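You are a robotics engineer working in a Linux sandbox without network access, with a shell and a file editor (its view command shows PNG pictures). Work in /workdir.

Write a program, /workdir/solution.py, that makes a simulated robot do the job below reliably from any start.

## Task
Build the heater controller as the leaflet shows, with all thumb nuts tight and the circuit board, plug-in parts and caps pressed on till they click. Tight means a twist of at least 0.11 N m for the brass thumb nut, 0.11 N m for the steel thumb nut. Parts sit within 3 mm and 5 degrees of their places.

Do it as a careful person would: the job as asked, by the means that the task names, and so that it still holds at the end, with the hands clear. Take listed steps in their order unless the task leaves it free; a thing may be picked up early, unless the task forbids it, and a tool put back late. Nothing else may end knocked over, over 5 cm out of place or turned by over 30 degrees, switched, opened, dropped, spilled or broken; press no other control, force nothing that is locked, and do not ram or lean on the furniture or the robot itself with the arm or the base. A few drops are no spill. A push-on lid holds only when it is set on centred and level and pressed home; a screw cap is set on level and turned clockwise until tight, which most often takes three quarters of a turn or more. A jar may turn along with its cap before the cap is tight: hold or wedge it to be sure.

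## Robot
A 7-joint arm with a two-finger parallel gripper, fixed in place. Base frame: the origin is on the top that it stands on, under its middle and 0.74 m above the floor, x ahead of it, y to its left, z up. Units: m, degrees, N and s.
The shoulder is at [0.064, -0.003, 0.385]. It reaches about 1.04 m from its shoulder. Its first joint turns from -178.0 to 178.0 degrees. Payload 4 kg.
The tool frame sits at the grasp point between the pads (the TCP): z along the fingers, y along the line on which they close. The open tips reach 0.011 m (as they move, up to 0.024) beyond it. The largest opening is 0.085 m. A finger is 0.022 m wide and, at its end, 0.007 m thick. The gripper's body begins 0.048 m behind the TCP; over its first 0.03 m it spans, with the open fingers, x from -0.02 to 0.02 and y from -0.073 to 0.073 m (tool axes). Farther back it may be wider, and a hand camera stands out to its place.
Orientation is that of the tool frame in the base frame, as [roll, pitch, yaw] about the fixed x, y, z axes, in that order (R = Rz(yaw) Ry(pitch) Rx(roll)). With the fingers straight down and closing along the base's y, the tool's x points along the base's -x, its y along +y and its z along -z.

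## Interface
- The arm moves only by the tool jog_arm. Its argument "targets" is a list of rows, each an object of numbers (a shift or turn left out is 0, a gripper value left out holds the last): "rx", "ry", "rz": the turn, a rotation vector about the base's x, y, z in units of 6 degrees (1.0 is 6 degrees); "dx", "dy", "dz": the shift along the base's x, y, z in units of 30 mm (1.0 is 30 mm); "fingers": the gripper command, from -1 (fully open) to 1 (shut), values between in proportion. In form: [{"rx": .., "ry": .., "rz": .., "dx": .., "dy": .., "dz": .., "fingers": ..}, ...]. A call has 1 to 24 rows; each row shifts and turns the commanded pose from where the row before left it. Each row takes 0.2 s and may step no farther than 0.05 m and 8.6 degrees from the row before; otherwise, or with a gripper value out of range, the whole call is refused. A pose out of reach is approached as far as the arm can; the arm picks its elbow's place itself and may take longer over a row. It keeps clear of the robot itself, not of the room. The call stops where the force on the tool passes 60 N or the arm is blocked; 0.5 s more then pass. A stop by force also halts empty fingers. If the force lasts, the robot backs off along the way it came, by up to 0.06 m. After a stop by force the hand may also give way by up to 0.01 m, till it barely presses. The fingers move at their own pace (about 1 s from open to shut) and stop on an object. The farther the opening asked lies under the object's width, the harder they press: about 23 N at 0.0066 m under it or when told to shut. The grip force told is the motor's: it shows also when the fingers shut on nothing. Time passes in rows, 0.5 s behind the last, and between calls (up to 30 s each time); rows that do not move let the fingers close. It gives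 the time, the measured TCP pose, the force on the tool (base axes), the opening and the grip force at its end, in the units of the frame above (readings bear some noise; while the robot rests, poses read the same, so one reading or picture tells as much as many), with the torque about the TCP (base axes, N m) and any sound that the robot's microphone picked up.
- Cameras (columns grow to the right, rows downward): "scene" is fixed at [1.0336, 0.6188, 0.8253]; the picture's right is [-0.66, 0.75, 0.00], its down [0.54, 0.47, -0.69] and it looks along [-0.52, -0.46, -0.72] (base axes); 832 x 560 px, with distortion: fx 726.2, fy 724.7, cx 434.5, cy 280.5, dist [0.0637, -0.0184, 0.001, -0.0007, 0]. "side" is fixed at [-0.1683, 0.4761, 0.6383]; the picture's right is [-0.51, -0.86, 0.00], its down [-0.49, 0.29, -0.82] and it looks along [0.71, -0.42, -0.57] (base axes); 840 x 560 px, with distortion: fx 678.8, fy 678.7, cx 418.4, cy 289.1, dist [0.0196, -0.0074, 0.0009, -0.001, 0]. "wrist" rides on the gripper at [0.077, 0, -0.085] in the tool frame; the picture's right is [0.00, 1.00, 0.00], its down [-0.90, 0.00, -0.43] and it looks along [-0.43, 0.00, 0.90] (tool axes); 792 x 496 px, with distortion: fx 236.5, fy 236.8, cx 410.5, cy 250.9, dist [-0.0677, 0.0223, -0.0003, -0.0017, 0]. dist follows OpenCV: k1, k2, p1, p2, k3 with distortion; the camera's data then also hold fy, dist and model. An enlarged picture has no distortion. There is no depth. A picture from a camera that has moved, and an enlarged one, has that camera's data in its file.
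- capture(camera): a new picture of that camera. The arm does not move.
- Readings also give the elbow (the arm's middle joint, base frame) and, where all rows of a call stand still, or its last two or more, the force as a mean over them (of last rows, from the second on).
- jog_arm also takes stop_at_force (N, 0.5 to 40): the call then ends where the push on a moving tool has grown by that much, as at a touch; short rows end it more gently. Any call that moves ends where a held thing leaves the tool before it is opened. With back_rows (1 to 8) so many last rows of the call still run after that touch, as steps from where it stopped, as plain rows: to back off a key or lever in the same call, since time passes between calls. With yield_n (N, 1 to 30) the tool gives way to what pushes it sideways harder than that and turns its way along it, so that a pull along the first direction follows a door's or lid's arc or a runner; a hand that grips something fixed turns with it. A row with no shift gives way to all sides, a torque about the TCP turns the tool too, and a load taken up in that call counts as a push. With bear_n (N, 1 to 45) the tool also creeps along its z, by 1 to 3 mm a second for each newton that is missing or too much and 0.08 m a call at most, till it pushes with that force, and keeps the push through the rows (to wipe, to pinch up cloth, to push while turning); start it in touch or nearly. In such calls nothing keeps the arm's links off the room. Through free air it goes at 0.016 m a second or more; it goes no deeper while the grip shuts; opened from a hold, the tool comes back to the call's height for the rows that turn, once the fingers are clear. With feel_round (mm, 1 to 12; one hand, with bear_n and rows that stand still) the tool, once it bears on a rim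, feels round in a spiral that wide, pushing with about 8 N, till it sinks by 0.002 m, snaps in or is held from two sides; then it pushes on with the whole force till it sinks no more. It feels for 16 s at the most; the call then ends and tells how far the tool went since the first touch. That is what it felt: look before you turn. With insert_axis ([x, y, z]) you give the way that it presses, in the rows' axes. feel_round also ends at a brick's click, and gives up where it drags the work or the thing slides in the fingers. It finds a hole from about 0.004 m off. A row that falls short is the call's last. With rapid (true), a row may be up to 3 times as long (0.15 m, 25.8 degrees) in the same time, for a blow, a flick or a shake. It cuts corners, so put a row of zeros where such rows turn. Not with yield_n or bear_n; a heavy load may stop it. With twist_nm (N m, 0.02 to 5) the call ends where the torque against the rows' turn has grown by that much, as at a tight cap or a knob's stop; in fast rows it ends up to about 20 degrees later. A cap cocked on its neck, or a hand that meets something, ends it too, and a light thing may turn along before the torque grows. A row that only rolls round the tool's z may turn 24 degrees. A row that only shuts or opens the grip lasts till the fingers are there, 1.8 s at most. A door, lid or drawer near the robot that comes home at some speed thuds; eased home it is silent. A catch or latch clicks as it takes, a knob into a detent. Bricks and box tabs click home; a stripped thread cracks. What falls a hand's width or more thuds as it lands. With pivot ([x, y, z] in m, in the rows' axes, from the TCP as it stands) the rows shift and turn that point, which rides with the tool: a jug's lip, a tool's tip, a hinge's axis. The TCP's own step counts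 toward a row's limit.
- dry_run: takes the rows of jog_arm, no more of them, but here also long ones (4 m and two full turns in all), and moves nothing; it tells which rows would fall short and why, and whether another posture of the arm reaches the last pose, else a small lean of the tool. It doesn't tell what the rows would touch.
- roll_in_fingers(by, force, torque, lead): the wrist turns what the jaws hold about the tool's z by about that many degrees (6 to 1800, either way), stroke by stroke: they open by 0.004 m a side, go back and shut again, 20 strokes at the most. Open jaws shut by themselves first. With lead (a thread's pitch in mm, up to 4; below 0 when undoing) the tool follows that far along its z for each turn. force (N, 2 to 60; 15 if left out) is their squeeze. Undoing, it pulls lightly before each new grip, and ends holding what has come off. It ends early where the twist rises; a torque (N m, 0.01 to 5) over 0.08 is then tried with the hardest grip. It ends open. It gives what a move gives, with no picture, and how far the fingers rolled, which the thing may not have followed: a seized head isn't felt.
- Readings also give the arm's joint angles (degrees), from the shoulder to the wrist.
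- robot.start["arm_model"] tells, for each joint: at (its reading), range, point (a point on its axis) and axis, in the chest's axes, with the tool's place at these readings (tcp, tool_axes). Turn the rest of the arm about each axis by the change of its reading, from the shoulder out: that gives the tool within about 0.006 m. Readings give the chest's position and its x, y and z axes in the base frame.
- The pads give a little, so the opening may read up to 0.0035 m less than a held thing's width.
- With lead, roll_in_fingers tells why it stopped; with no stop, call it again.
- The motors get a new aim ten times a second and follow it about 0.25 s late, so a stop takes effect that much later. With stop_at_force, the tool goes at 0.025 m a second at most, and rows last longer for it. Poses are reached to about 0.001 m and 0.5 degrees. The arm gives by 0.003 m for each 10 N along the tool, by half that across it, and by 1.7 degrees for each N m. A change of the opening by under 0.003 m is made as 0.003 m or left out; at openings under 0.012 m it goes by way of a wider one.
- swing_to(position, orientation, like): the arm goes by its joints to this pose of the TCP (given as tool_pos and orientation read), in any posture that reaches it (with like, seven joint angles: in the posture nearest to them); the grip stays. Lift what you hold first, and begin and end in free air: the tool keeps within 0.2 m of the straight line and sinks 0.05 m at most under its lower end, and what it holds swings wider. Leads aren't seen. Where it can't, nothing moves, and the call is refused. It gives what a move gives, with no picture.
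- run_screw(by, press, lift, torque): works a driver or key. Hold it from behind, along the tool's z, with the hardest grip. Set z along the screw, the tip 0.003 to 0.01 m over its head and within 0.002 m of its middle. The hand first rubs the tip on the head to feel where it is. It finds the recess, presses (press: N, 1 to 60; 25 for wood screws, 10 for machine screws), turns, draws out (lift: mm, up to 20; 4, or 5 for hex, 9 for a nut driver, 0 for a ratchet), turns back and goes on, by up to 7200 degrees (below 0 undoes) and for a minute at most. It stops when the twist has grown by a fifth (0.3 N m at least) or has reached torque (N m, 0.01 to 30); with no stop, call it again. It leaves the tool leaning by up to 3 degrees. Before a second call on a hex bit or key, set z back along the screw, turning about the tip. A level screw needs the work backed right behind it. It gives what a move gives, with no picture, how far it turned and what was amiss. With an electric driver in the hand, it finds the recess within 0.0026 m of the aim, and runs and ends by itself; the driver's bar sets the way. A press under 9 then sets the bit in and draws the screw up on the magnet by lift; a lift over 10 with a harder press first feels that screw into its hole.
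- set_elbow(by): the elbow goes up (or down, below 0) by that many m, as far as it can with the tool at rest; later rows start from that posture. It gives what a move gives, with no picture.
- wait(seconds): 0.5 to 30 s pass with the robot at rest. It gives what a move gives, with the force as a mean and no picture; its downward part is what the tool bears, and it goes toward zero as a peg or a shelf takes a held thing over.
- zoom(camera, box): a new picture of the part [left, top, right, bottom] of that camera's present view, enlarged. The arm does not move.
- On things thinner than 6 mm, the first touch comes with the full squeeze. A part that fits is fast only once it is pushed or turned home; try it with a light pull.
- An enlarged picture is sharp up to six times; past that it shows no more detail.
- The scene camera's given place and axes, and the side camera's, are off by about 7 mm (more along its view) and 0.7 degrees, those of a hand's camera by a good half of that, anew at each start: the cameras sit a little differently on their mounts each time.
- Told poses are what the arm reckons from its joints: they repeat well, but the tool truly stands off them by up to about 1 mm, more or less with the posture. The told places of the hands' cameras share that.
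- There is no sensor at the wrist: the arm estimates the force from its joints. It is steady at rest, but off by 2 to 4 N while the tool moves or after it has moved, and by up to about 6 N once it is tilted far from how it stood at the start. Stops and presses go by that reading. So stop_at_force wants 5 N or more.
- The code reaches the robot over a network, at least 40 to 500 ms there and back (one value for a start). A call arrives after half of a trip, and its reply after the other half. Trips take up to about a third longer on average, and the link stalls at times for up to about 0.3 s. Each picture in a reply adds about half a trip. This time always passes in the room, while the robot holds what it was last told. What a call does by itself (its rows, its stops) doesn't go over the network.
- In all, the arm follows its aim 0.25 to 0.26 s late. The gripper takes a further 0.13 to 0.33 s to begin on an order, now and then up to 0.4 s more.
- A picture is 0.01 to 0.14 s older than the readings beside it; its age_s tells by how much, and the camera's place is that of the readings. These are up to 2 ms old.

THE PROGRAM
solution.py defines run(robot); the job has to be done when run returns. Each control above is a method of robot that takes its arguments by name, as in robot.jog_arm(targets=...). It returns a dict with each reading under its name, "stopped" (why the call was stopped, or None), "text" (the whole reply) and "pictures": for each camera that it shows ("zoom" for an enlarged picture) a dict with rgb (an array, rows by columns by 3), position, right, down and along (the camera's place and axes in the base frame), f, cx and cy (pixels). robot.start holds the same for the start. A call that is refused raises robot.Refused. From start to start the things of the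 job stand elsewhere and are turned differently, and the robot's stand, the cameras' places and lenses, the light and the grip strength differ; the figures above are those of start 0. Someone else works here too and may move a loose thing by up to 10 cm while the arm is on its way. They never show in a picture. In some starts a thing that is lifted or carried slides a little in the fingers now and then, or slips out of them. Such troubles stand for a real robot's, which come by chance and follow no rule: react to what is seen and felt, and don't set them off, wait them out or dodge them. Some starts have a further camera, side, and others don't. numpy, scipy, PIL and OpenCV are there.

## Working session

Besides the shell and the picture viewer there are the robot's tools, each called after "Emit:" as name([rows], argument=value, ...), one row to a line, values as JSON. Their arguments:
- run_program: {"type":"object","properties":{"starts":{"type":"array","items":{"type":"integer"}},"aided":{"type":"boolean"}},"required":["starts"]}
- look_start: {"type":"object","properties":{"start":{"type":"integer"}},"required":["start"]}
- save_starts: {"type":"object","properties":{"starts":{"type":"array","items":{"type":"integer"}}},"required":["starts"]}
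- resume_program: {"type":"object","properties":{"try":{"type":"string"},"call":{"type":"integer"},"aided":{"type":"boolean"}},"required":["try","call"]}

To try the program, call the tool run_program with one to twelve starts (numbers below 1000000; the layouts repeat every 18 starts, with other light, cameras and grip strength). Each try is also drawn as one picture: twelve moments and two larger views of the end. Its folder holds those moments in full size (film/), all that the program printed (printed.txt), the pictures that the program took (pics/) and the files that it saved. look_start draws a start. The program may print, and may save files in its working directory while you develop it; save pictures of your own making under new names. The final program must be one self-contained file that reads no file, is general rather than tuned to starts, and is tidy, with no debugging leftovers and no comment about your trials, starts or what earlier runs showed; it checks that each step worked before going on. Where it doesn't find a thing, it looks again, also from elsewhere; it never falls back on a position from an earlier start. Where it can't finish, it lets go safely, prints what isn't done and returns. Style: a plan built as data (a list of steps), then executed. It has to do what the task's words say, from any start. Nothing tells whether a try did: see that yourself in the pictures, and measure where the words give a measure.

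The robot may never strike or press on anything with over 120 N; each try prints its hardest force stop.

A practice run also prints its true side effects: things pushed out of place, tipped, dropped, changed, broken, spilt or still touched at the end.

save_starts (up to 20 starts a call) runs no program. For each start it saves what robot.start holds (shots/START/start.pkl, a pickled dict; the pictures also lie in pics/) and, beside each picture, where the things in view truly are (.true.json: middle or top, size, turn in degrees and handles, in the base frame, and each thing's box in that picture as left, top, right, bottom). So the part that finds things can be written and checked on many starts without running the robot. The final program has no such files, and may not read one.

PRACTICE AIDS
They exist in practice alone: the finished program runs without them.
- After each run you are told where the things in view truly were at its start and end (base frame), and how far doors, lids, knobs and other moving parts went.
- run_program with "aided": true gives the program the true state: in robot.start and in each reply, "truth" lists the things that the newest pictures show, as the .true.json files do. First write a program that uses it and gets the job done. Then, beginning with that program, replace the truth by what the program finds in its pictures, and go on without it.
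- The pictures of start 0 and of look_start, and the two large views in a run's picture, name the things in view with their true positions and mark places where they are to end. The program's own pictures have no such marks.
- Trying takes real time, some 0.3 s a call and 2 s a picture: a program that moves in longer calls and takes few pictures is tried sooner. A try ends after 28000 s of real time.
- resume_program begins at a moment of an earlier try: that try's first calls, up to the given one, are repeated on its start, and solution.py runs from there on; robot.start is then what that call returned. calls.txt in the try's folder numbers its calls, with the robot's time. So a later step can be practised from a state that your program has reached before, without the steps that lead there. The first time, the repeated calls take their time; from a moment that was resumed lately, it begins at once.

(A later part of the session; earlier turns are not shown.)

```bash
cd /workdir; cat src/50_bench.py
```

```text
# --------------------------------------------------------------------------------- the work place

FREE_AIR = 0.025
BENCH_PLACES = [(x, 0.13) for x in (-0.3, -0.1, 0.1, 0.3)] + [(x, -0.07) for x in (0.3, 0.1, -0.1, -0.3)]
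OUTER_PLACES = [(-0.32, -0.22), (0.32, -0.22)]


@dataclass(eq=False)
class Part(Body):
    """One of the kit's parts; its pose is None while it isn't known."""
    name: str = ""
    started: bool = False           # it stands on its stud or in its socket, but isn't fast yet
    seated: bool = False
    score: float = 0.0              # how well its edges matched when it was last seen closely
    doubted: np.ndarray = None      # where it last failed to show from right above

    @property
    def kind(self):
        return KINDS[self.name]

    @property
    def middle(self):
        return apply(self.pose, self.shape.middle)


class Workplace:
    """What the robot knows of its bench, and how it gets about there."""

    def __init__(self, robot, names):
        self.hand, self.arm = Hand(robot), Arm(robot.start)
        self.chassis, self.bench = Body(chassis_shape(), None), Body(bench_shape(), None)
        self.parts = [Part(KINDS[name].shape, None, name=name) for name in names]
        self.fixtures, self.gains = [], np.ones(3)

    @property
    def held(self):
        return next((part for part in self.parts if part.held), None)

    @property
    def level(self):
        """The height of the mat's top."""
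        return self.bench.pose[2, 3] + MAT_TOP * MM

    def obstacles(self, *but):
        placed = [part for part in self.parts if part.pose is not None and not part.held]
        return [body for body in self.fixtures + placed if body not in but]

    def balls(self, opening):
        """The hand with what it holds, as balls in the tool's frame."""
        if self.held is None:
            return hand_balls(opening)
        points = apply(self.held.pose, np.vstack([self.held.shape.corners, self.held.shape.edges[::5, :3]]))
        return np.vstack([hand_balls(opening), np.column_stack([points, np.zeros(len(points))])])

    def gap(self, angles, balls):
        tool = self.arm.forward(angles)[0]
        return clearance(np.vstack([moved(tool, balls), self.arm.forearm_balls(angles)]), self.obstacles())

    def in_free_air(self, pose, angles, balls):
        """The pose, raised until the hand is well clear of everything: (gap, pose, angles)."""
        best = self.gap(angles, balls), pose, angles
        for height in (0.02, 0.04, 0.07):
            raised = self.arm.refine(shift(z=height) @ pose, angles) if best[0] < FREE_AIR else None
            if raised is not None and self.arm.strain(raised) < np.inf and self.gap(raised, balls) > best[0] + 0.003:
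                best = self.gap(raised, balls), shift(z=height) @ pose, raised
        return best

    def swing(self, goal, angles):
        """Swings the arm into this posture; where the robot refuses, in stages, and else by straight moves."""
        hand = self.hand
        for share in (1, 0.8, 1, 0.5, 1, 0.3, 1):
            stop = hand.angles + share * (angles - hand.angles)
            with suppress(NoWay):
                stopped = hand.swing(goal if share == 1 else self.arm.forward(stop)[0], stop)
                if stopped or share == 1:
                    return stopped
        stops = [self.arm.forward(stop)[0] for stop in np.linspace(hand.angles, angles, 6)[1:-1]] + [goal]
        if not any(hand.move(stop) for stop in stops) and apart(hand.tool, goal)[0] > 0.005:
            raise NoWay("the arm can't reach its goal")
        return hand.reply["stopped"]

    def travel(self, goal, angles):
        """Rises clear, swings over by the joints with the arm lifted as far as is needed, and sinks to the goal."""
        hand, balls = self.hand, self.balls(self.hand.width)
        first_gap, first, start = self.in_free_air(hand.aim, hand.angles, balls)
        last_gap, last, end = self.in_free_air(goal, angles, balls)
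        needed = min(FREE_AIR, first_gap - 0.003, last_gap - 0.003)
        for raised, both_ends in ((0, False), (8, False), (16, False), (12, True), (25, True), (40, True)):
            count = int(np.degrees(np.abs(end - start)[:6].max()) / 50) + (2 if raised else 1)
            stops = np.linspace(start, end, count + 1) + np.radians([0, -raised, 0, 0, 0, 0, 0])
            route = [start, *(stops if both_ends else stops[1:-1]), end]
            path = np.vstack([np.linspace(a, b, 12) for a, b in zip(route, route[1:])])
            if all(self.gap(each, balls) >= needed for each in path):
                break
        else:
            raise NoWay("there is no clear way for the arm")
        stopped = first is not hand.aim and hand.move(first, 0.012)
        for stop in route[1:]:
            stopped = stopped or self.swing(last if stop is end else self.arm.forward(stop)[0], stop)
        if stopped or last is not goal and hand.move(goal, 0.012):
            raise Trouble(f"the arm was stopped on its way ({hand.reply['stopped']})")

    def viewpoint(self, target, distance, yaws, tilts=(0, 15, 30, -15, -30), bias=12):
        """The easiest pose that has the target that far from the camera, bias degrees off the fingers' way."""
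        balls, best = self.balls(self.hand.width), (np.inf, None, None)
        sight = self.hand.mount[:3, 3] + distance * turn("y", -bias)[:3, 2]
        for (rank, yaw), tilt in itertools.product(enumerate(yaws), tilts):
            pose = shift(*target) @ hand_down(yaw, tilt) @ shift(*-sight)
            cost = 4 * rank + abs(tilt - tilts[0])
            strain, angles = self.arm.posture([pose]) if cost < best[0] else (np.inf, None)
            if cost + strain < best[0] and self.gap(angles, balls) > 0.025:
                best = cost + strain, pose, angles
        if best[1] is None:
            raise NoWay("there is no place to look from")
        return best[1:]

    def outward(self, point):
        """Yaws for the hand at a point, with the camera away from the arm's column first."""
        bearing = np.degrees(np.arctan2(*(point[:2] - self.arm.shoulder[:2])[::-1]))
        return bearing + np.array([0, 40, -40, 80, -80, 120, -120, 160, -160])

    def find_chassis(self):
        """Finds the chassis in the first pictures, or else in new ones from high above."""
        pictures = self.hand.robot.start["pictures"]
        sightings = [find_chassis(View(pictures["wrist"]).on_hand(MOUNT, OPEN))]
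        if sightings[0][0] < 0.5:
            sightings += [find_chassis(View(pictures[name])) for name in pictures if name != "wrist"]
        for bearing in (0, -45, 45, -90, 90):
            if max(score for score, _ in sightings) >= 0.5:
                break
            self.hand.rise(0.45 - self.hand.tool[2, 3])
            overview = turn("z", bearing) @ shift(0.45, 0, 0.45) @ hand_down(0, 15)
            self.travel(overview, self.arm.posture([overview])[1])
            sightings.append(find_chassis(self.hand.look()))
        score, pose = max(sightings, key=lambda sighting: sighting[0])
        if score < 0.5:
            raise Trouble("the chassis was not found")
        self.anchor(shift(*pose[:2, 3], (MAT_THICKNESS - MAT_TOP) * MM) @ turn("z", heading(pose)))

    def anchor(self, pose):
        """Sets the chassis and the bench's fixed things round it."""
        self.chassis.pose = self.bench.pose = pose
        self.fixtures = [self.chassis, self.bench, Body(holders_shape(), pose),
                         Body(leaflet_shape(), pose @ LEAFLET_PLACE), Body(stand_shape(), np.eye(4))]

    def follow_chassis(self, views):
        """Notes where the fixed cameras show the chassis, which stands loose, and all that sits on it."""
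        riders = [self.chassis] + [part for part in self.parts if part.seated]
        others = self.obstacles(self.chassis) + [part for part in self.parts if part.held]
        seen, sigma = Body(self.chassis.shape, self.chassis.pose), spread(1, 0.02, 0.01, 0.4)
        if not views or refine(views, seen, sigma, others, 0.002) < 0.35:
            views = [self.hand.look()] + self.hand.watch(seen.corners, 0.11)
            others, stayed = [body for body in others if body not in riders], Body(seen.shape, self.chassis.pose)
            turned = [self.chassis.pose @ turn("z", yaw) for yaw in np.arange(-30, 31, 1.5)]
            seen.pose = search(views, seen.shape, turned, grid(0.11, 0.002), 0.003, points=150)[0][1]
            if refine(views, seen, 5 * sigma, others, 0.003) < max(0.2, 1.5 * match(views, stayed, others)[0]):
                return
        change = seen.pose @ inverse(self.chassis.pose)
        for body in riders:
            body.pose = change @ body.pose

    def sighted(self, body, views, *screens):
        """Where the hand camera shows a body, which the arm's small errors put a little off its true place."""
        seen = Body(body.shape, body.pose)
        refine(views, seen, spread(0.7, 0.3, 0.03, 0.1), [*screens] + self.obstacles(body, *screens), 0.0015)
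        return seen.pose

    def calibrate(self):
        """Looks at the chassis from all sides to learn its exact place and how the cameras sit."""
        views, overviews, hand, chassis = [], [], self.hand, self.chassis
        middle = apply(chassis.pose, [0, 0, 25 * MM])
        bearing = self.outward(middle)[0]
        hand.grip(0.06)
        overviews.append(hand.watch(chassis.corners, 0.035))
        for yaw, tilt in ((135, 0), (45, 20), (-45, -5), (-135, 15), (0, 0)):
            self.travel(*self.viewpoint(middle, 0.24, bearing + yaw + np.array([0, 15, -15]), (tilt, tilt + 10, 0)))
            views.append(hand.look(chassis.corners, 0.012))
            overviews.append(hand.watch(chassis.corners, 0.035))
        pads = [hand.look(apply(hand.tool, views[-1].hand.shape.corners[[0, 7, 80, 87]]), 0.012)]
        hand.mount = calibrate(views, pads, chassis, [sight_chassis([view], chassis, 0.021)[1] for view in views])
        if match(views, chassis)[0] < 0.5:
            raise Trouble("the chassis does not look as it should")
        self.anchor(chassis.pose)
        for name, pictures in zip(list(hand.outlooks), zip(*overviews)):
            score, pose = sight_chassis(pictures, chassis, 0.04)
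            hand.outlooks[name] = chassis.pose @ inverse(pose) @ hand.outlooks[name]
            if score < 0.3:
                del hand.outlooks[name]

    def levels(self, spot):
        """The heights of the surfaces on which a thing at this spot may lie."""
        x, y = apply(inverse(self.bench.pose), spot)[:2] / MM
        inside_mat = min(x - MAT_LOW[0], y - MAT_LOW[1], MAT_HIGH[0] - x, MAT_HIGH[1] - y)
        on_plate = np.min((95, 65) - np.abs(apply(inverse(self.chassis.pose), spot)[:2]) / MM)
        return ([self.level] * int(inside_mat > -10 and on_plate < 10) + [self.chassis.pose[2, 3]] * int(on_plate > -10)
                + [self.level - MAT_THICKNESS * MM] * int(inside_mat < 5))

    def sweep(self, places, side=0):
        """Pictures from high above these places of the bench."""
        views = []
        self.hand.grip(OPEN)
        for x, y in places:
            spot = apply(self.bench.pose, [x, y, MAT_TOP * MM])
            with suppress(NoWay):
                self.travel(*self.viewpoint(spot, 0.33, np.roll(self.outward(spot), -side), bias=6))
                views.append(self.hand.look(spot[None], 0.15))
        return views

    def leads(self, views, top, kind, count):
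        """Where a part of this kind may be, the likeliest first."""
        others = self.obstacles()
        if kind.patch:
            found = []
            for spot in top.spots(kind, count):
                showing = [view for view in views if view.inside(view.project(spot), 3)] or views
                levels = [level + kind.perch * MM for level in self.levels(spot)]
                found.append(recognise(showing, kind, spot, levels, others, thorough=False))
        else:
            found = [(score, pose) for score, pose in find_panels(views, kind, self.bench.pose, others)
                     if clearance(np.r_[apply(pose, kind.shape.middle), 0][None], others) > 0.004
                     and colour_share(views, Body(kind.shape, pose), kind.colour, self.gains, others) > kind.tint]
        poses = []
        for score, pose in sorted(found, key=lambda result: -result[0]):
            if score > 0.3 and all(apart(pose, other)[0] > 0.6 * kind.shape.radius for other in poses):
                poses.append(pose)
        return poses

    def top_view(self, views):
        top = TopView(views, self.bench.pose, self.gains)
        for body in self.obstacles(self.bench):
            top.cover(body)
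        return top

    def survey(self):
        """Looks over the whole bench and notes where each part seems to be."""
        views = self.sweep(BENCH_PLACES)
        self.gains = white_balance(views, self.bench.pose)
        top = self.top_view(views)
        top.cover(Body(Shape(3.0).solid(0, 0, 0, 20, 190, 130), self.chassis.pose))
        for name, kind in KINDS.items():
            parts = [part for part in self.parts if part.name == name]
            for part, pose in zip(parts, self.leads(views, top, kind, len(parts) + 4)):
                part.pose = pose
                top.cover(part)
                if kind.perch:
                    length, width = 2 * kind.shape.solids[0, 3:5] / MM
                    self.fixtures.append(Body(Shape(3.0).solid(0, 0, -kind.perch, -1, length, width), pose))
                if not kind.patch:
                    part.pose = pose @ turn("z", 180 * round(heading(inverse(self.chassis.pose) @ pose) / 180))
                    self.fixtures.append(Body(feet_shape(kind.shape), pose))
                    top.cover(self.fixtures[-1])

    def vantage(self, part, earlier):
        """A pose from which the part shows well, from another side than in the earlier views."""
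        balls, others, best = self.balls(OPEN), self.obstacles(part), (np.inf, None, None)
        points = apply(part.pose, part.shape.middle + 0.7 * (part.shape.corners[:8] - part.shape.middle))
        for distance, tilt, yaw in itertools.product((0.18, 0.23), (0, 15, -15, 30, -30), self.outward(part.middle)):
            sight = self.hand.mount[:3, 3] + (distance + 0.6 * part.shape.radius) * turn("y", -28)[:3, 2]
            pose = shift(*part.middle) @ hand_down(yaw, tilt) @ shift(*-sight)
            eye = apply(pose, self.hand.mount[:3, 3])
            angles = [np.degrees(np.arccos(unit(eye - part.middle) @ unit(view.eye - part.middle))) for view in earlier]
            cost = 0.3 * abs(tilt) + 200 * (distance - 0.18) + sum(max(45 - angle, 0) for angle in angles)
            if cost < best[0]:
                hidden = np.any([other.shape.hides(apply(inverse(other.pose), points), apply(inverse(other.pose), eye),
                                                   -MM) for other in others], axis=0)
                strain, joints = self.arm.posture([pose])
                cost += 80 * hidden.mean() + 0.5 * strain
                if cost < best[0] and self.gap(joints, balls) > 0.02:
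                    best = cost, pose, joints
        if best[1] is None:
            raise NoWay(f"there is no place from which to see the {part.name}")
        return best[1:]

    def inspect(self, part):
        """Looks closely from two sides, settles how the part lies and tells whether it is there."""
        views, others, kind = [], self.obstacles(part), part.kind
        self.hand.grip(OPEN)
        for _ in range(2):
            self.travel(*self.vantage(part, views))
            views.append(self.hand.look(part.corners, 0.018))
        spot = part.middle
        if kind.patch:
            score = refine(views, part, spread(3, 3, 6, 6), others, 0.003)
        else:
            leaning = [part.pose @ turn("x", angle) for angle in np.arange(-6, 6.1, 0.5)]
            part.pose = search(views, part.shape, leaning, grid(0.003, 0.0005), 0.0005, others)[0][1]
            score = refine(views, part, spread(1, 0.4, 1, 1), others, 0.001)
        if kind.patch and (score < 0.7 or len(kind.rests) > 1):
            levels = [level + kind.perch * MM for level in self.levels(spot)]
            score, part.pose = max((score, part.pose), recognise(views, kind, spot, levels, others),
                                   key=lambda result: result[0])
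        part.score = score
        return score > 0.45 and colour_share(views, part, kind.colour, self.gains, others) >= kind.tint

    def locate(self, part):
        """Makes sure of the part's place; if it isn't where it was, looks round there and then everywhere."""
        rounds = [(BENCH_PLACES, 0), (BENCH_PLACES + OUTER_PLACES, 3)]
        if part.pose is not None:
            rounds.insert(0, ([apply(inverse(self.bench.pose), part.middle)[:2]], 0))
            with suppress(NoWay):
                if self.inspect(part):
                    return
        for places, side in rounds:
            part.pose = None
            views = self.sweep(places, side)
            for part.pose in self.leads(views, self.top_view(views), part.kind, 6)[:3] if views else ():
                with suppress(NoWay):
                    if self.inspect(part):
                        return
        part.pose = None
        raise Trouble(f"the {part.name} was not found")
```

```bash
cd /workdir; cat src/30_vision.py
```

```text
# ------------------------------------------------------------------------------------------ seeing

@dataclass(eq=False)
class Body:
    """A shape at a place: in the base frame, or in the tool's frame while it is held."""
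    shape: Shape
    pose: np.ndarray
    held: bool = False

    def placed(self, view):
        return view.tool @ self.pose if self.held else self.pose

    @property
    def corners(self):
        return apply(self.pose, self.shape.corners)


class View:
    """A picture without distortion, with its camera and the hand's state when it was taken."""
    WAYS = 8

    def __init__(self, picture):
        axes = np.column_stack([picture["right"], picture["down"], picture["along"]])
        self.camera = frame(picture["position"], Rotation.from_matrix(axes).as_matrix())
        self.f, self.centre = float(picture["f"]), np.array([picture["cx"], picture["cy"]])
        self.rgb = np.ascontiguousarray(picture["rgb"])
        if picture.get("dist") is not None:
            lens = np.array([[self.f, 0, picture["cx"]], [0, picture.get("fy", self.f), picture["cy"]], [0, 0, 1]])
            ideal = np.array([[self.f, 0, picture["cx"]], [0, self.f, picture["cy"]], [0, 0, 1]])
            self.rgb = cv2.undistort(self.rgb, lens, np.array(picture["dist"], float), None, ideal)
        self.size = np.array(self.rgb.shape[1::-1])
        self.image = cv2.GaussianBlur(np.sqrt(self.rgb.astype(np.float32) + 8) * 22, (0, 0), 0.9)
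        self.tool = self.hand = None
        self._evidence = {}

    def placed(self, camera, tool, opening):
        """Sets where the camera really was, and where and how wide open the hand was."""
        self.camera, self.tool, self.hand = camera, tool, Body(hand_shape(opening), IDENTITY, held=True)
        return self

    def on_hand(self, mount, opening):
        tool = self.camera @ inverse(MOUNT)
        return self.placed(tool @ mount, tool, opening)

    @property
    def eye(self):
        return self.camera[:3, 3]

    def project(self, points):
        local = (points - self.eye) @ self.camera[:3, :3]
        return self.f * local[..., :2] / np.maximum(local[..., 2:], 1e-3) + self.centre

    def inside(self, pixels, border=4):
        return np.all((pixels > border) & (pixels < self.size - 1 - border), axis=-1)

    def ray(self, pixels):
        flat = (np.asarray(pixels, float) - self.centre) / self.f
        return np.concatenate([flat, np.ones_like(flat[..., :1])], axis=-1) @ self.camera[:3, :3].T

    def at_height(self, pixels, height):
        ray = self.ray(pixels)
        return self.eye + ray * (height - self.eye[2]) / np.minimum(ray[..., 2:], -1e-3)

    def scale(self, point):
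        """Pixels to the metre at that point."""
        return self.f / max((point - self.eye) @ self.camera[:3, 2], 0.02)

    def sample(self, image, pixels):
        pixels = pixels.astype(np.float32)
        return cv2.remap(image, pixels[..., 0], pixels[..., 1], cv2.INTER_LINEAR, borderMode=cv2.BORDER_REPLICATE)

    def unhidden(self, points, others):
        clear = np.ones(len(points), bool)
        if len(points):
            sight = np.linspace(points.mean(0), self.eye, 12)
            width = np.abs(points - sight[0]).max() * 1.7 + np.linalg.norm(sight[1] - sight[0]) / 2
            for other, grown in others:
                back = inverse(other.placed(self))
                if (np.abs(apply(back, sight) - other.shape.middle) < other.shape.half + width).all(1).any():
                    clear &= ~other.shape.hides(apply(back, points), apply(back, self.eye), grown)
        return clear

    def edges(self, body, others=(), stride=1):
        """A body's visible edge points, their pixels and their normals in the picture."""
        pose = body.placed(self)
        points, directions, facing = body.shape.outline(apply(inverse(pose), self.eye))
        points, directions = apply(pose, points[facing][::stride]), directions[facing][::stride] @ pose[:3, :3].T
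        pixels = self.project(points)
        tangents = self.project(points + MM * directions) - pixels
        keep = self.inside(pixels) & (np.linalg.norm(tangents, axis=1) > 0.25 * MM * self.scale(pose[:3, 3]))
        if not self.hand or body.shape is not self.hand.shape:
            screens = [(body, -0.3 * MM)] + [(other, -0.1 * MM) for other in others if other is not body]
            screens += [(self.hand, (0.25 if body.held else 1.2) * MM)] if self.hand else []
            keep[keep] = self.unhidden(points[keep], screens)
        return points[keep], pixels[keep], unit(tangents[keep])[:, ::-1] * (-1, 1)

    def nearest_edges(self, pixels, normals, reach):
        """How far along each normal the picture has an edge, and whether it has one."""
        offsets = np.arange(-reach - 2, reach + 3, dtype=float)
        lines = pixels[:, None] + offsets[:, None] * normals[:, None]
        sideways = 1.5 * normals[:, None, ::-1] * (-1, 1)
        left, middle, right = (self.sample(self.image, lines + k * sideways) for k in (-1, 0, 1))
        profile = (left + middle + right) / 3
        strength = np.linalg.norm(profile[:, 2:] - profile[:, :-2], axis=2) / 2
        askew = np.linalg.norm(right - left, axis=2)[:, 2:-2] / 3
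        before, here, after = strength[:, :-2], strength[:, 1:-1], strength[:, 2:]
        peak = (here > before) & (here >= after) & (here > 2.2) & (here > 1.3 * askew)
        offsets = offsets[2:-2] + 0.5 * (before - after) / np.where(peak, before - 2 * here + after, -1e3)
        merit = np.where(peak, np.sqrt(here) * np.exp(-2 * (offsets / reach) ** 2), 0)
        best = np.arange(len(pixels)), merit.argmax(1)
        return offsets[best], merit[best] > 0

    def evidence(self, slack):
        """For each way that an edge may run, how well one shows within slack pixels of each pixel."""
        if slack not in self._evidence:
            dx, dy = (cv2.Sobel(self.image, cv2.CV_32F, *order, scale=1 / 8) for order in ((1, 0), (0, 1)))
            xx, yy, xy = (dx * dx).sum(2), (dy * dy).sum(2), (dx * dy).sum(2)
            disc = cv2.getStructuringElement(cv2.MORPH_ELLIPSE, (2 * (slack // 2) + 1,) * 2)
            maps = []
            for angle in np.arange(self.WAYS) * np.pi / self.WAYS:
                c, s = float(np.cos(angle)), float(np.sin(angle))
                across = np.maximum(c * c * xx + 2 * c * s * xy + s * s * yy, 0)
                strength = np.sqrt(across) - 1.7 * np.sqrt(np.maximum(xx + yy - across, 0))
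                level = cv2.dilate(np.clip((strength - 1.2) / 4, 0, 1), disc)
                maps.append(cv2.GaussianBlur(level, (0, 0), max(0.5, slack / 3)))
            self._evidence[slack] = np.uint8(255 * np.array(maps) * np.pad(np.ones(self.size[::-1] - 2), 1))
        return self._evidence[slack]


def spread(sideways, upward, tilt, twist):
    """How far a pose may be off (mm, mm, degrees, degrees), as a sigma for each of its six ways."""
    return np.r_[np.array([sideways, sideways, upward]) * MM, np.radians([tilt, tilt, twist])]


def search(views, shape, poses, shifts, slack, others=(), held=False, points=110):
    """Tries each pose at each shift. Gives (score, pose) with each pose's best shift, the best first."""
    results = []
    for pose in poses:
        total, count = np.zeros(len(shifts)), 0
        for view in views:
            body = Body(shape, pose, held)
            places, _, normals = view.edges(body, others, stride=max(1, len(shape.edges) // (2 * points)))
            local = np.float32((places - view.eye) @ view.camera[:3, :3]).T[:, None]
            steps = np.float32((shifts @ view.tool[:3, :3].T if held else shifts) @ view.camera[:3, :3]).T[:, :, None]
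            x, y, depth = local + steps
            u, v = (np.clip(np.int32(view.f * each / depth + float(centre + 0.5)), 0, size - 1)
                    for each, centre, size in zip((x, y), view.centre, view.size))
            ways = np.round(np.arctan2(normals[:, 1], normals[:, 0]) * View.WAYS / np.pi).astype(int) % View.WAYS
            maps = view.evidence(int(np.clip(2 * round(slack * view.scale(body.placed(view)[:3, 3]) / 2), 2, 12)))
            total += maps.take((ways * view.size[1] + v) * view.size[0] + u).sum(1) / 255
            count += len(places)
        results.append((total.max() / (count + 12 * len(views)), shift(*shifts[total.argmax()]) @ pose))
    return sorted(results, key=lambda result: -result[0])


def grid(radius, step, heights=(0.0,)):
    line = np.arange(-round(radius / step), round(radius / step) + 1) * step
    return lattice(line, line, heights)


def edge_equations(view, body, others, reach):
    """Each seen edge point's miss in pixels, and its gradient against a shift of the point."""
    points, pixels, normals = view.edges(body, others)
    if not len(points):
        return points, points, np.zeros(0), 0
    offsets, found = view.nearest_edges(pixels, normals, reach)
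    local = (points - view.eye) @ view.camera[:3, :3]
    slope = np.column_stack([normals, -np.sum(normals * local[:, :2], 1) / local[:, 2]]) * view.f / local[:, 2:]
    return points[found], (slope @ view.camera[:3, :3].T)[found], offsets[found], len(points)


def lever(points, gradients, pose, outer):
    """Gradients against a nudge of pose, whose outer frame stands at outer."""
    return np.hstack([gradients @ outer[:3, :3], np.cross(points - (outer @ pose)[:3, 3], gradients) @ outer[:3, :3]])


def solve(rows, misses, drift, sigma, width):
    """A robust least-squares step that also pulls back towards the first guess."""
    step, prior = np.zeros(len(sigma)), 1.5 ** 2 / sigma ** 2
    for _ in range(5):
        weights = 1 / (1 + ((misses - rows @ step) / width) ** 2)
        step = np.linalg.solve(rows.T @ (rows * weights[:, None]) + np.diag(prior),
                               rows.T @ (weights * misses) - prior * drift)
    return step


def match(views, body, others=()):
    """The share of a body's visible edge points that have an edge under them, and how many are visible."""
    hits = total = 0
    for view in views:
        _, _, misses, count = edge_equations(view, body, others, 3)
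        allowed = np.clip(0.3 * MM * view.scale(body.placed(view)[:3, 3]), 1.0, 2.5)
        hits, total = hits + np.sum(np.abs(misses) < allowed), total + count
    return hits / (total + 8), total


def fit(views, body, sigma, others=(), reaches=(10, 8, 6, 4, 3, 3), anchor=None):
    """Moves the body's pose onto the edges in the pictures and tells how well it matches."""
    anchor = body.pose if anchor is None else anchor
    for reach in reaches:
        rows, misses = [], []
        for view in views:
            points, gradients, miss, _ = edge_equations(view, body, others, reach)
            rows.append(lever(points, gradients, body.pose, view.tool if body.held else np.eye(4)))
            misses.append(miss)
        step = solve(np.vstack(rows), np.concatenate(misses), difference(body.pose, anchor), sigma, reach / 4)
        body.pose = nudged(body.pose, step)
    return match(views, body, others)[0]


def sight_chassis(views, chassis, reach):
    """Where the chassis shows to cameras whose places are not yet well known: (score, pose)."""
    turned = [chassis.pose @ turn("z", more) for more in np.arange(-2.5, 3)]
    seen = Body(chassis.shape, search(views, chassis.shape, turned, grid(reach, 0.0015), 0.002, points=200)[0][1])
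    fit(views, seen, spread(3, 3, 1, 1))
    return fit(views, seen, spread(10, 10, 1, 1), reaches=(4, 3, 3)), seen.pose


def calibrate(views, finger_views, chassis, seen):
    """Finds how the hand camera really sits, from the chassis as each view has seen it and from the pads."""
    anchor = chassis.pose

    def disagreement(step):
        correction, pose = nudged(MOUNT, step[:6]) @ inverse(MOUNT), nudged(anchor, step[6:])
        misses = [difference(view.tool @ correction @ inverse(view.tool) @ each, pose) / spread(0.3, 0.6, 0.3, 0.1)
                  for view, each in zip(views, seen)]
        return np.concatenate(misses + [step / np.r_[spread(4, 4, 0.5, 0.5), spread(20, 2, 0.15, 5)]])

    step = least_squares(disagreement, np.zeros(12), x_scale=1e-3, loss="soft_l1").x
    mount, chassis.pose = nudged(MOUNT, step[:6]), nudged(anchor, step[6:])
    sigma = np.r_[spread(4, 4, 0.5, 0.5), spread(20, 2, 0.03, 5), np.tile(spread(0.04, 0.04, 0.01, 0.01), len(views))]
    slips = np.zeros((len(views), 6))
    for round_, reach in enumerate((8, 8, 6, 6, 6, 4, 3, 3)):
        if round_ == 3:
            depths = np.arange(-6, 6, 0.25) * MM
            depth = max(depths, key=lambda z: match(finger_views, Body(finger_views[0].hand.shape, shift(z=z), True))[0])
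            mount, chassis.pose = shift(z=-depth) @ mount, shift(z=depth) @ chassis.pose
        rows, misses = [], []
        for index, view in enumerate(views + finger_views):
            on_chassis = index < len(views)
            view.camera = (nudged(view.tool, slips[index]) if on_chassis else view.tool) @ mount
            points, gradients, miss, _ = edge_equations(view, chassis if on_chassis else view.hand, (), reach)
            row = np.zeros((len(miss), len(sigma)))
            row[:, :6] = -lever(points, gradients, mount, view.tool)
            if on_chassis:
                row[:, 6:12] = lever(points, gradients, chassis.pose, np.eye(4))
                row[:, 12 + 6 * index:18 + 6 * index] = -lever(points, gradients, view.tool, np.eye(4))
            rows.append(row)
            misses.append(miss)
        drift = np.r_[difference(mount, MOUNT), difference(chassis.pose, anchor), slips.ravel()]
        step = solve(np.vstack(rows), np.concatenate(misses), drift, sigma, reach / 4)
        mount, chassis.pose = nudged(mount, step[:6]), nudged(chassis.pose, step[6:12])
        slips += step[12:].reshape(-1, 6)
    for view in views + finger_views:
        view.camera = view.tool @ mount
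    return mount


def find_chassis(view):
    """Looks for a grey plate on the yellowish mat, then tests the chassis' edges there: (score, pose)."""
    cell, height, shape = 5 * MM, (MAT_THICKNESS - MAT_TOP) * MM, chassis_shape()
    xs, ys = np.meshgrid(np.arange(-0.5, 1.0, cell), np.arange(-1.0, 1.0, cell))
    pixels = view.project(np.dstack([xs, ys, np.full_like(xs, height)]))
    logs = np.log(view.sample(view.rgb, pixels).astype(np.float32) + 10)
    yellowness = np.clip((logs[..., 0] + logs[..., 1]) / 2 - logs[..., 2], -0.2, 0.45)
    x, y = np.meshgrid(*[np.arange(-30, 31) * cell] * 2)
    yaws, responses = np.arange(0, 180, 5), []
    for c, s in zip(np.cos(np.radians(yaws)), np.sin(np.radians(yaws))):
        outside = np.maximum(np.abs(c * x + s * y) - 0.095, np.abs(c * y - s * x) - 0.065)
        plate, ring = outside < 0, (outside > 0) & (outside < 0.03)
        responses.append(cv2.filter2D(yellowness, -1, ring / ring.sum() - plate / plate.sum()))
    responses = np.array(responses) * (view.inside(pixels, 30) & (np.hypot(xs, ys) < 0.8))
    poses = []
    for _ in range(5):
        k, row, column = np.unravel_index(responses.argmax(), responses.shape)
        responses[:, max(row - 16, 0):row + 16, max(column - 16, 0):column + 16] = 0
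        poses += [shift(xs[row, column], ys[row, column], height) @ turn("z", yaws[k] + flip + more)
                  for flip in (0, 180) for more in (-10, -5, 0, 5, 10)]
    results = [(0.0, poses[0])]
    for _, pose in search([view], shape, poses, grid(0.018, 0.003), 0.004, points=200)[:6]:
        body = Body(shape, pose)
        fit([view], body, spread(10, 8, 0.7, 4), reaches=(5, 4, 3, 3))
        score, count = match([view], body)
        results.append((score * min(1.0, count / 400), body.pose))
    return max(results, key=lambda result: result[0])
```

```bash
cd /workdir; cat src/20_models.py src/80_plan.py
```

```text
# ----------------------------------------------------------------------------------------- the kit
# A part's frame has its origin under its middle and z up, as the part sits in the finished controller.
# The chassis' frame lies on its plate: x towards the relay's end, y towards the front.

POST_TOP, STUD_TOP, LID_STUD_TOP, SHAFT_TOP, STANDOFF_TOP, PEG_TOP = 50.4, 41.4, 61.3, 63.7, 8.3, 16.3
STUDS = [(50, 24), (50, -24)]
LID_STUDS = [(89, 59), (-89, -59)]
SHAFTS = {"green": (-12, 34), "orange": (-56, 34)}
BOARD_MIDDLE = (-30, -20)
BOARD_HOLES = [(-37, -22), (-37, 22), (37, 22)]
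SOCKETS = {"red": 31.5, "blue": 10.5, "yellow": -10.5, "purple": -31.5}
MAT_TOP, MAT_THICKNESS = -6.3, 11.4
MAT_LOW, MAT_HIGH = (-359, -312), (360, 200)
TABLE_HIGH = (428, 225)


def chassis_shape():
    shape = Shape(3.0).patch(0, 0, 0, 189, 128.6).solid(0, 0, MAT_TOP, 0, 190, 130)
    profile = [(0, 0), (15.83, 0), (15.83, 2.97), (10.9, 2.97), (10.9, 6.81), (15.83, 6.81), (15.83, 15.83),
               (6.81, 15.83), (6.81, 10.9), (2.97, 10.9), (2.97, 15.83), (0, 15.83)]
    for i, j in itertools.product((-1, 1), (-1, 1)):
        top = [np.array([i * (94.93 - u), j * (64.93 - v), POST_TOP]) for u, v in profile]
        walls = [unit(np.cross(b - a, UP)) * i * j for a, b in zip(top, top[1:] + top[:1])]
        for k, corner in enumerate(top):
            shape.line(corner, top[(k + 1) % len(top)], UP, walls[k])
            if k not in (3, 4, 8, 9):
                shape.line(corner - POST_TOP * UP, corner, walls[k], walls[k - 1])
        shape.solid(i * 87, j * 57, 0, POST_TOP, 15.9, 15.9)
        shape.cylinder(BOARD_MIDDLE[0] + 37 * i, BOARD_MIDDLE[1] + 22 * j, 0, STANDOFF_TOP, 9)
    for x, y in BOARD_HOLES:
        shape.solid(BOARD_MIDDLE[0] + x, BOARD_MIDDLE[1] + y, STANDOFF_TOP, PEG_TOP, 4, 4, cylinder=True)
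    for x, y in SHAFTS.values():
        shape.box(x, y, 0, 26.7, 17.87, 17.87, rounding=1.05, foot=False)
    shape.pitch = 1.5
    for x, y in STUDS:
        shape.cylinder(x, y, 0, STUD_TOP, 4.46, chamfer=0.86)
    for x, y in SHAFTS.values():
        shape.cylinder(x, y, 26.7, SHAFT_TOP, 5.94, chamfer=1.0)
    shape.pitch = 0.8
    for x, y in LID_STUDS:
        shape.cylinder(x, y, POST_TOP, LID_STUD_TOP, 4.46, chamfer=0.86)
    return shape


def heat_sink_shape():
    shape = Shape(2.0).box(0, 0, 0, 12, 47.7, 79.7, foot=False)
    for k in (-1, 1):
        shape.ring(0, 24 * k, 12, 6.3).line((-20, 39.85 * k, 8), (20, 39.85 * k, 8), (0, k, 0))
        shape.line((23.85 * k, -39.85, 0), (23.85 * k, 39.85, 0), (k, 0, 0))
    return shape


def relay_shape():
    shape = Shape(2.0).box(0, 0, 0, 20.2, 42.8, 59.8).patch(0, 0, 20.2, 35.9, 25.9)
    for k in (-1, 1):
        shape.ring(0, 24 * k, 20.2, 6.0).ring(15 * k, 22, 20.4, 6.9).ring(15 * k, -22, 20.4, 6.9)
    return shape


def board_shape():
    shape = Shape(2.0).box(0, 0, 0, 1.6, 83.9, 55.8, foot=False)
    for x, y in BOARD_HOLES:
        shape.ring(x, y, 1.6, 5.0)
    for x in SOCKETS.values():
        shape.box(x, 0, 1.6, 10.95, 15.75, 17.75, foot=False).patch(x, 0, 10.95, 8.6, 10.6)
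    return shape


def plug_shape():
    return Shape(1.2).box(0, 0, 7, 23.9, 13.9, 17.9, rounding=0.8).box(0, 0, 0, 9, 7.9, 9.9, rounding=0.8)


def nut_shape():
    shape = Shape(1.2).cylinder(0, 0, 2.6, 12, 18.0, foot=True).ring(0, 0, 12, 5.6).ring(0, 0, 0, 5.6, facing=-1)
    return shape.cylinder(0, 0, 0, 3.6, 10.0, foot=True)


def cap_shape(diameter):
    shape = Shape(1.2).cylinder(0, 0, 0, 13.6, diameter, foot=True).ring(0, 0, 0, 6.8, facing=-1)
    shape.ring(0, 0, 8, diameter, facing=0, rim=True).ring(0, 0, 14.9, diameter - 2.4)
    return shape.solid(0, 0, 13.6, 14.9, diameter - 2.4, diameter - 2.4, cylinder=True)


def panel_shape(length):
    """A held panel shows edge-on, so its four corners are drawn densely."""
    shape = Shape(3.0).box(0, 0, 0, 49.5, length, 2.85)
    shape.pitch = 0.3
    for i, k in itertools.product((-1, 1), (-1, 1)):
        x, z = i * length / 2, 24.75 * (1 + k)
        shape.line((x, -1, z), (x, 1, z), (i, 0, 0), (0, 0, k))
    return shape


def lid_shape():
    shape = Shape(3.0).box(0, 0, 0, 2.5, 194.1, 133.9, foot=False)
    for x, y in LID_STUDS:
        shape.ring(x, y, 2.5, 6.35)
    for x, y in SHAFTS.values():
        shape.ring(x, y, 2.5, 8.3)
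    return shape.box(7, -8, 2.5, 17.2, 54, 29.2, rounding=1.9, foot=False).patch(7, -8, 17.2, 46, 21.9)


def bench_shape():
    """The mat and the table, in the chassis' frame."""
    low, high, table = np.array(MAT_LOW), np.array(MAT_HIGH), MAT_TOP - MAT_THICKNESS
    shape = Shape(3.0).solid(*(low + high) / 2, table, MAT_TOP, *(high - low))
    return shape.solid(*(np.array(TABLE_HIGH) - 750), table - 30, table, 1500, 1500)


def leaflet_shape():
    return Shape(3.0).solid(0, -4, -5, 308, 430, 12)


def holders_shape():
    shape = Shape(3.0)
    for k in range(4):
        shape.solid(11.5 + 46.7 * k, 145, MAT_TOP, MAT_TOP + 9, 17, 20)
    return shape


def feet_shape(panel):
    """The wooden feet in which a panel stands."""
    shape = Shape(2.0)
    for i, j in itertools.product((-1, 1), (-1, 1)):
        shape.box(i * (panel.solids[0, 3] / MM - 7.7), j * 5.6, 0, 14, 14, 7, rounding=0.8, foot=False)
    return shape


@dataclass(eq=False)
class Pinch:
    """Two opposite faces to hold a part by. Its frame lies midway between them, with y across."""
    pose: np.ndarray
    width: float
    patch: np.ndarray               # points where the pads may bear


def pinches(centre, width, length, height, yaws, roll=0):
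    """Pinches across the faces of this size round the centre, all in mm."""
    x, z = (np.linspace(-size / 2, size / 2, int(size / 1.3) + 1) for size in (length, height))
    patch = lattice(x, [0], z) * MM
    return [Pinch(shift(*np.array(centre) * MM) @ turn("z", yaw) @ turn("x", roll), width * MM, patch) for yaw in yaws]


def round_pinches(diameter, low, high):
    return (pinches((0, 0, (low + high) / 2), diameter, 6, high - low, range(0, 360, 15))
            + pinches((0, 0, high / 2), high, 8, 8, [0], 90) + pinches((0, 0, high / 2), high, 8, 8, [0], -90))


@dataclass(eq=False)
class Kind:
    """What a sort of part looks like, how it may lie and how it can be held."""
    shape: Shape
    colour: str
    patch: float                    # radius of the coloured patch that it shows from above, mm
    symmetry: int                   # how many like places it has in a turn about its z; 0 for a round part
    pinches: list
    rests: tuple = (("x", 0),)      # the turns that bring it from upright to each way that it may lie
    perch: float = 0.0              # how high its holder keeps it over the mat, mm
    tint: float = 0.3               # the least share of it that has its colour


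MAT_COLOUR = np.array([0.75, 0.69, 0.57])
COLOURS = {    # least and greatest hue, saturation and value, in the light in which the mat has MAT_COLOUR
    "red": (-14, 11, 0.4, 1, 0.25, 3), "orange": (12, 29, 0.5, 1, 0.35, 3), "brass": (33, 66, 0.45, 1, 0.25, 3),
    "yellow": (38, 62, 0.45, 1, 0.4, 3), "gold": (35, 75, 0.05, 1, 0.7, 3), "green": (100, 152, 0.17, 1, 0.15, 3),
    "teal": (100, 230, 0.06, 1, 0.1, 3), "blue": (205, 240, 0.25, 1, 0.2, 3), "purple": (252, 295, 0.22, 1, 0.2, 3),
    "steel": (-30, 330, 0, 0.17, 0.15, 3), "silver": (-30, 330, 0, 0.35, 0.38, 3),
    "black": (-30, 330, 0, 0.5, 0, 0.35), "glossy black": (-30, 330, 0, 0.17, 0, 0.6),
}
ALONG, ACROSS = (0, 180), (90, 270)
ANY_SIDE = (("x", 0), ("y", 90), ("x", 90), ("x", 180))
PANEL_PINCHES = pinches((0, 0, 39.5), 2.85, 22, 20, ALONG)
PLUG_PINCHES = (pinches((0, 0, 15.5), 17.9, 12, 15, ALONG) + pinches((0, 0, 15.5), 13.9, 16, 15, ACROSS)
                + pinches((0, 0, 12), 23.9, 7, 9, [0], 90) + pinches((0, 0, 12), 23.9, 7, 9, [0], -90))
KINDS = {
    "lid": Kind(lid_shape(), "glossy black", 60, 1, pinches((2, -8, 10), 29.2, 22, 14, ALONG), perch=8, tint=0),
    "circuit board": Kind(board_shape(), "green", 27, 1, pinches((0, 0, 6.3), 17.75, 22, 9, ALONG), perch=7.7,
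                          tint=0),
    "vent panel": Kind(panel_shape(106.5), "teal", 0, 2, PANEL_PINCHES, tint=0.08),
    "silver panel": Kind(panel_shape(166.8), "silver", 0, 1, PANEL_PINCHES),
    "black panel": Kind(panel_shape(166.8), "black", 0, 1, PANEL_PINCHES),
    "heat sink": Kind(heat_sink_shape(), "gold", 23, 2,
                      pinches((0, 0, 6), 47.7, 56, 12, ACROSS) + pinches((0, 0, 6), 79.7, 30, 12, ALONG), tint=0.05),
    "relay": Kind(relay_shape(), "blue", 13, 2,
                  pinches((0, 0, 12), 42.8, 30, 16, ACROSS) + pinches((0, 0, 12), 59.8, 30, 16, ALONG), tint=0.03),
    "orange cap": Kind(cap_shape(28), "orange", 11, 0, round_pinches(28, 0, 14.9), ANY_SIDE),
    "green cap": Kind(cap_shape(18), "green", 8, 0, round_pinches(18, 0, 14.9), ANY_SIDE),
    **{f"{colour} plug": Kind(plug_shape(), colour, 8, 2, PLUG_PINCHES, ANY_SIDE) for colour in SOCKETS},
    "brass nut": Kind(nut_shape(), "brass", 8, 0, round_pinches(18, 2.6, 12), ANY_SIDE),
    "steel nut": Kind(nut_shape(), "steel", 8, 0, round_pinches(18, 2.6, 12), ANY_SIDE),
}
LEAFLET_PLACE = shift(2 * MM, -122 * MM, -5 * MM) @ turn("x", 27.5)


# ---------------------------------------------------------------------------------------- the hand

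OPEN = 0.085
MOUNT = shift(0.0768, 0, -0.0847) @ turn("y", -25.5) @ turn("z", 90)


def tip_reach(opening):
    """How far the finger tips lie beyond the TCP; they swing forward on their links as they close."""
    return np.sqrt(0.0575 ** 2 - (opening / 2 - 0.0057) ** 2) - 0.0335


def hand_shape(opening):
    """What the hand camera sees of the hand."""
    shape, tip, gap = Shape(2.0), tip_reach(opening) / MM, opening / 2 / MM
    for k in (-1, 1):
        shape.pitch = 2.0
        for x, y in ((11, 6.66), (11, 1.57), (-10.7, 0)):
            shape.line((x, k * (gap + y), tip - 36), (x, k * (gap + y), tip - 8), (1, 0, 0))
        shape.pitch = 0.4
        shape.line((-4, k * gap, tip), (4, k * gap, tip), (1, 0, 0))
        shape.line((11, k * (gap + 1.9), tip - 37.15), (11, k * (gap + 6.3), tip - 37.15), (1, 0, 0))
        shape.solid(0, k * (gap + 3.33), tip - 37.2, tip, 21.7, 6.66)
        shape.solid(0, k * (gap + 11), tip - 50, tip - 6, 15, 10)
        for part in (0, 0.33, 0.66, 1):
            y, z = (1 - part) * (gap + 9) + part * 13, (1 - part) * (tip - 46) - part * 72
            shape.solid(0, k * y, z - 9, z + 9, 37, 16)
            shape.solid(0, k * (gap + 25 + part * (60 - gap - 25)), z - 12, z + 6, 28, 20)
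    return shape.solid(0, 0, -150, -55, 40, 70).solid(0, 0, -150, -70, 75, 85)


@cache
def hand_balls(opening):
    """The hand as balls (x, y, z, radius) in the tool's frame, for clearance."""
    tip, gap = tip_reach(opening) / MM, opening / 2 / MM
    finger = [lattice((-10, -5, 0, 5, 10), (gap + 1, gap + 6), tip - np.array([1, 6, 13, 21, 29, 36]), [1]),
              lattice((-4, 4), [gap + 10], tip - np.array([10, 18, 26, 34]), [5])]
    for part in (0, 0.33, 0.66, 1):
        y, z = (1 - part) * (gap + 9) + part * 13, (1 - part) * (tip - 45) - part * 75
        finger.append(lattice((-11, 0, 11), [y], [z], [9]))
        y, z = (1 - part) * (gap + 25) + part * (53 + 0.3 * gap), (1 - part) * (tip - 51) + part * (tip - 92)
        finger.append(lattice((-7, 7), [y], [z], [8]))
    finger = np.vstack(finger)
    body = [lattice([0], (-20, 0, 20), [-75], [22]), lattice([0], [0], (-105, -135, -170, -215, -260), [46]),
            lattice([-50], (-14, 14), (-88, -110), [16]), lattice([84], [0], [-97], [21]),
            lattice([58], [0], [-115], [16]), lattice([68], (-34, 0, 34), [-155], [20])]
    return np.vstack([finger, finger * (1, -1, 1, 1)] + body) * MM


def stand_shape():
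    """The robot's own stand, mast and column, in the base frame."""
    shape = Shape(3.0).solid(20, 46, 66, 106, 206, 352).solid(0, 0, 0, 66, 196, 196, cylinder=True)
    return shape.solid(-44, 174, 100, 1200, 80, 80, cylinder=True).solid(60, 0, 100, 330, 110, 110, cylinder=True)


# ---------------------------------------------------------------------------------------- the plan

@dataclass
class Step:
    """One part, where it goes and how it is made fast there."""
    part: str
    seat: tuple                     # x, y, z in mm and the yaw, in the frame of what it goes onto
    entry: float                    # how high over its seat it first meets what takes it, mm
    play: float                     # how near it has to be brought over the seat, mm
    fastening: str = "lay"          # lay, press or screw
    most_tilt: float = 41           # how far the fingers may slant against its axis, degrees
    onto: str = "chassis"

    def suits(self, grasp):
        centred = np.linalg.norm(grasp.pose[:2, 3]) < 1.6 * MM
        return grasp.tilt < self.most_tilt and (centred or self.fastening != "screw")

    def seats(self, receiver):
        """The poses in which the part sits rightly."""
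        first = receiver.pose @ shift(*np.array(self.seat[:3]) * MM) @ turn("z", self.seat[3])
        return [first @ turn("z", yaw) for yaw in np.arange(0, 360, 360 / (KINDS[self.part].symmetry or 12))]

    def nearest_seat(self, receiver, pose):
        """The seat that is turned most like this pose, in the receiver's frame."""
        return inverse(receiver.pose) @ min(self.seats(receiver), key=lambda seat: apart(seat, pose)[1])


PLAN = [
    Step("heat sink", (50, 0, 0, 0), STUD_TOP, 0.9),
    Step("relay", (50, 0, 12, 0), STUD_TOP - 12, 0.9),
    *[Step("brass nut", (x, y, 32.2, 0), STUD_TOP - 32.2, 0.7, "screw", 4) for x, y in STUDS],
    Step("circuit board", (*BOARD_MIDDLE, STANDOFF_TOP, 0), PEG_TOP - STANDOFF_TOP, 0.7, "press", 16),
    *[Step(f"{colour} plug", (x, 0, 3.95, 0), 7, 0.4, "press", 11, "circuit board") for colour, x in SOCKETS.items()],
    Step("silver panel", (0, 60.04, 0, 0), POST_TOP, 0.45),
    Step("black panel", (0, -60.04, 0, 0), POST_TOP, 0.45),
    *[Step("vent panel", (x, 0, 0, 90), POST_TOP, 0.45) for x in (90.04, -90.04)],
    Step("lid", (0, 0, POST_TOP, 0), SHAFT_TOP - POST_TOP, 0.7),
    *[Step("steel nut", (x, y, POST_TOP + 2.5, 0), LID_STUD_TOP - POST_TOP - 2.5, 0.7, "screw", 4) for x, y in LID_STUDS],
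    *[Step(f"{colour} cap", (x, y, 54.4, 0), SHAFT_TOP - 54.4, 0.6, "press", 11) for colour, (x, y) in SHAFTS.items()],
]


def run(robot):
    place = Workplace(robot, [step.part for step in PLAN])
    fitter = Fitter(place)
    try:
        place.find_chassis()
        place.calibrate()
        place.survey()
        for step, part in zip(PLAN, place.parts):
            if not part.seated and not fitter.fit_part(part, step):
                break
    except Trouble as trouble:
        print(f"Trouble: {trouble}.")
    fitter.withdraw()
    missing = [part.name for part in place.parts if not part.seated]
    print(f"Not done: {', '.join(missing)}." if missing else "The heater controller is built.")
```

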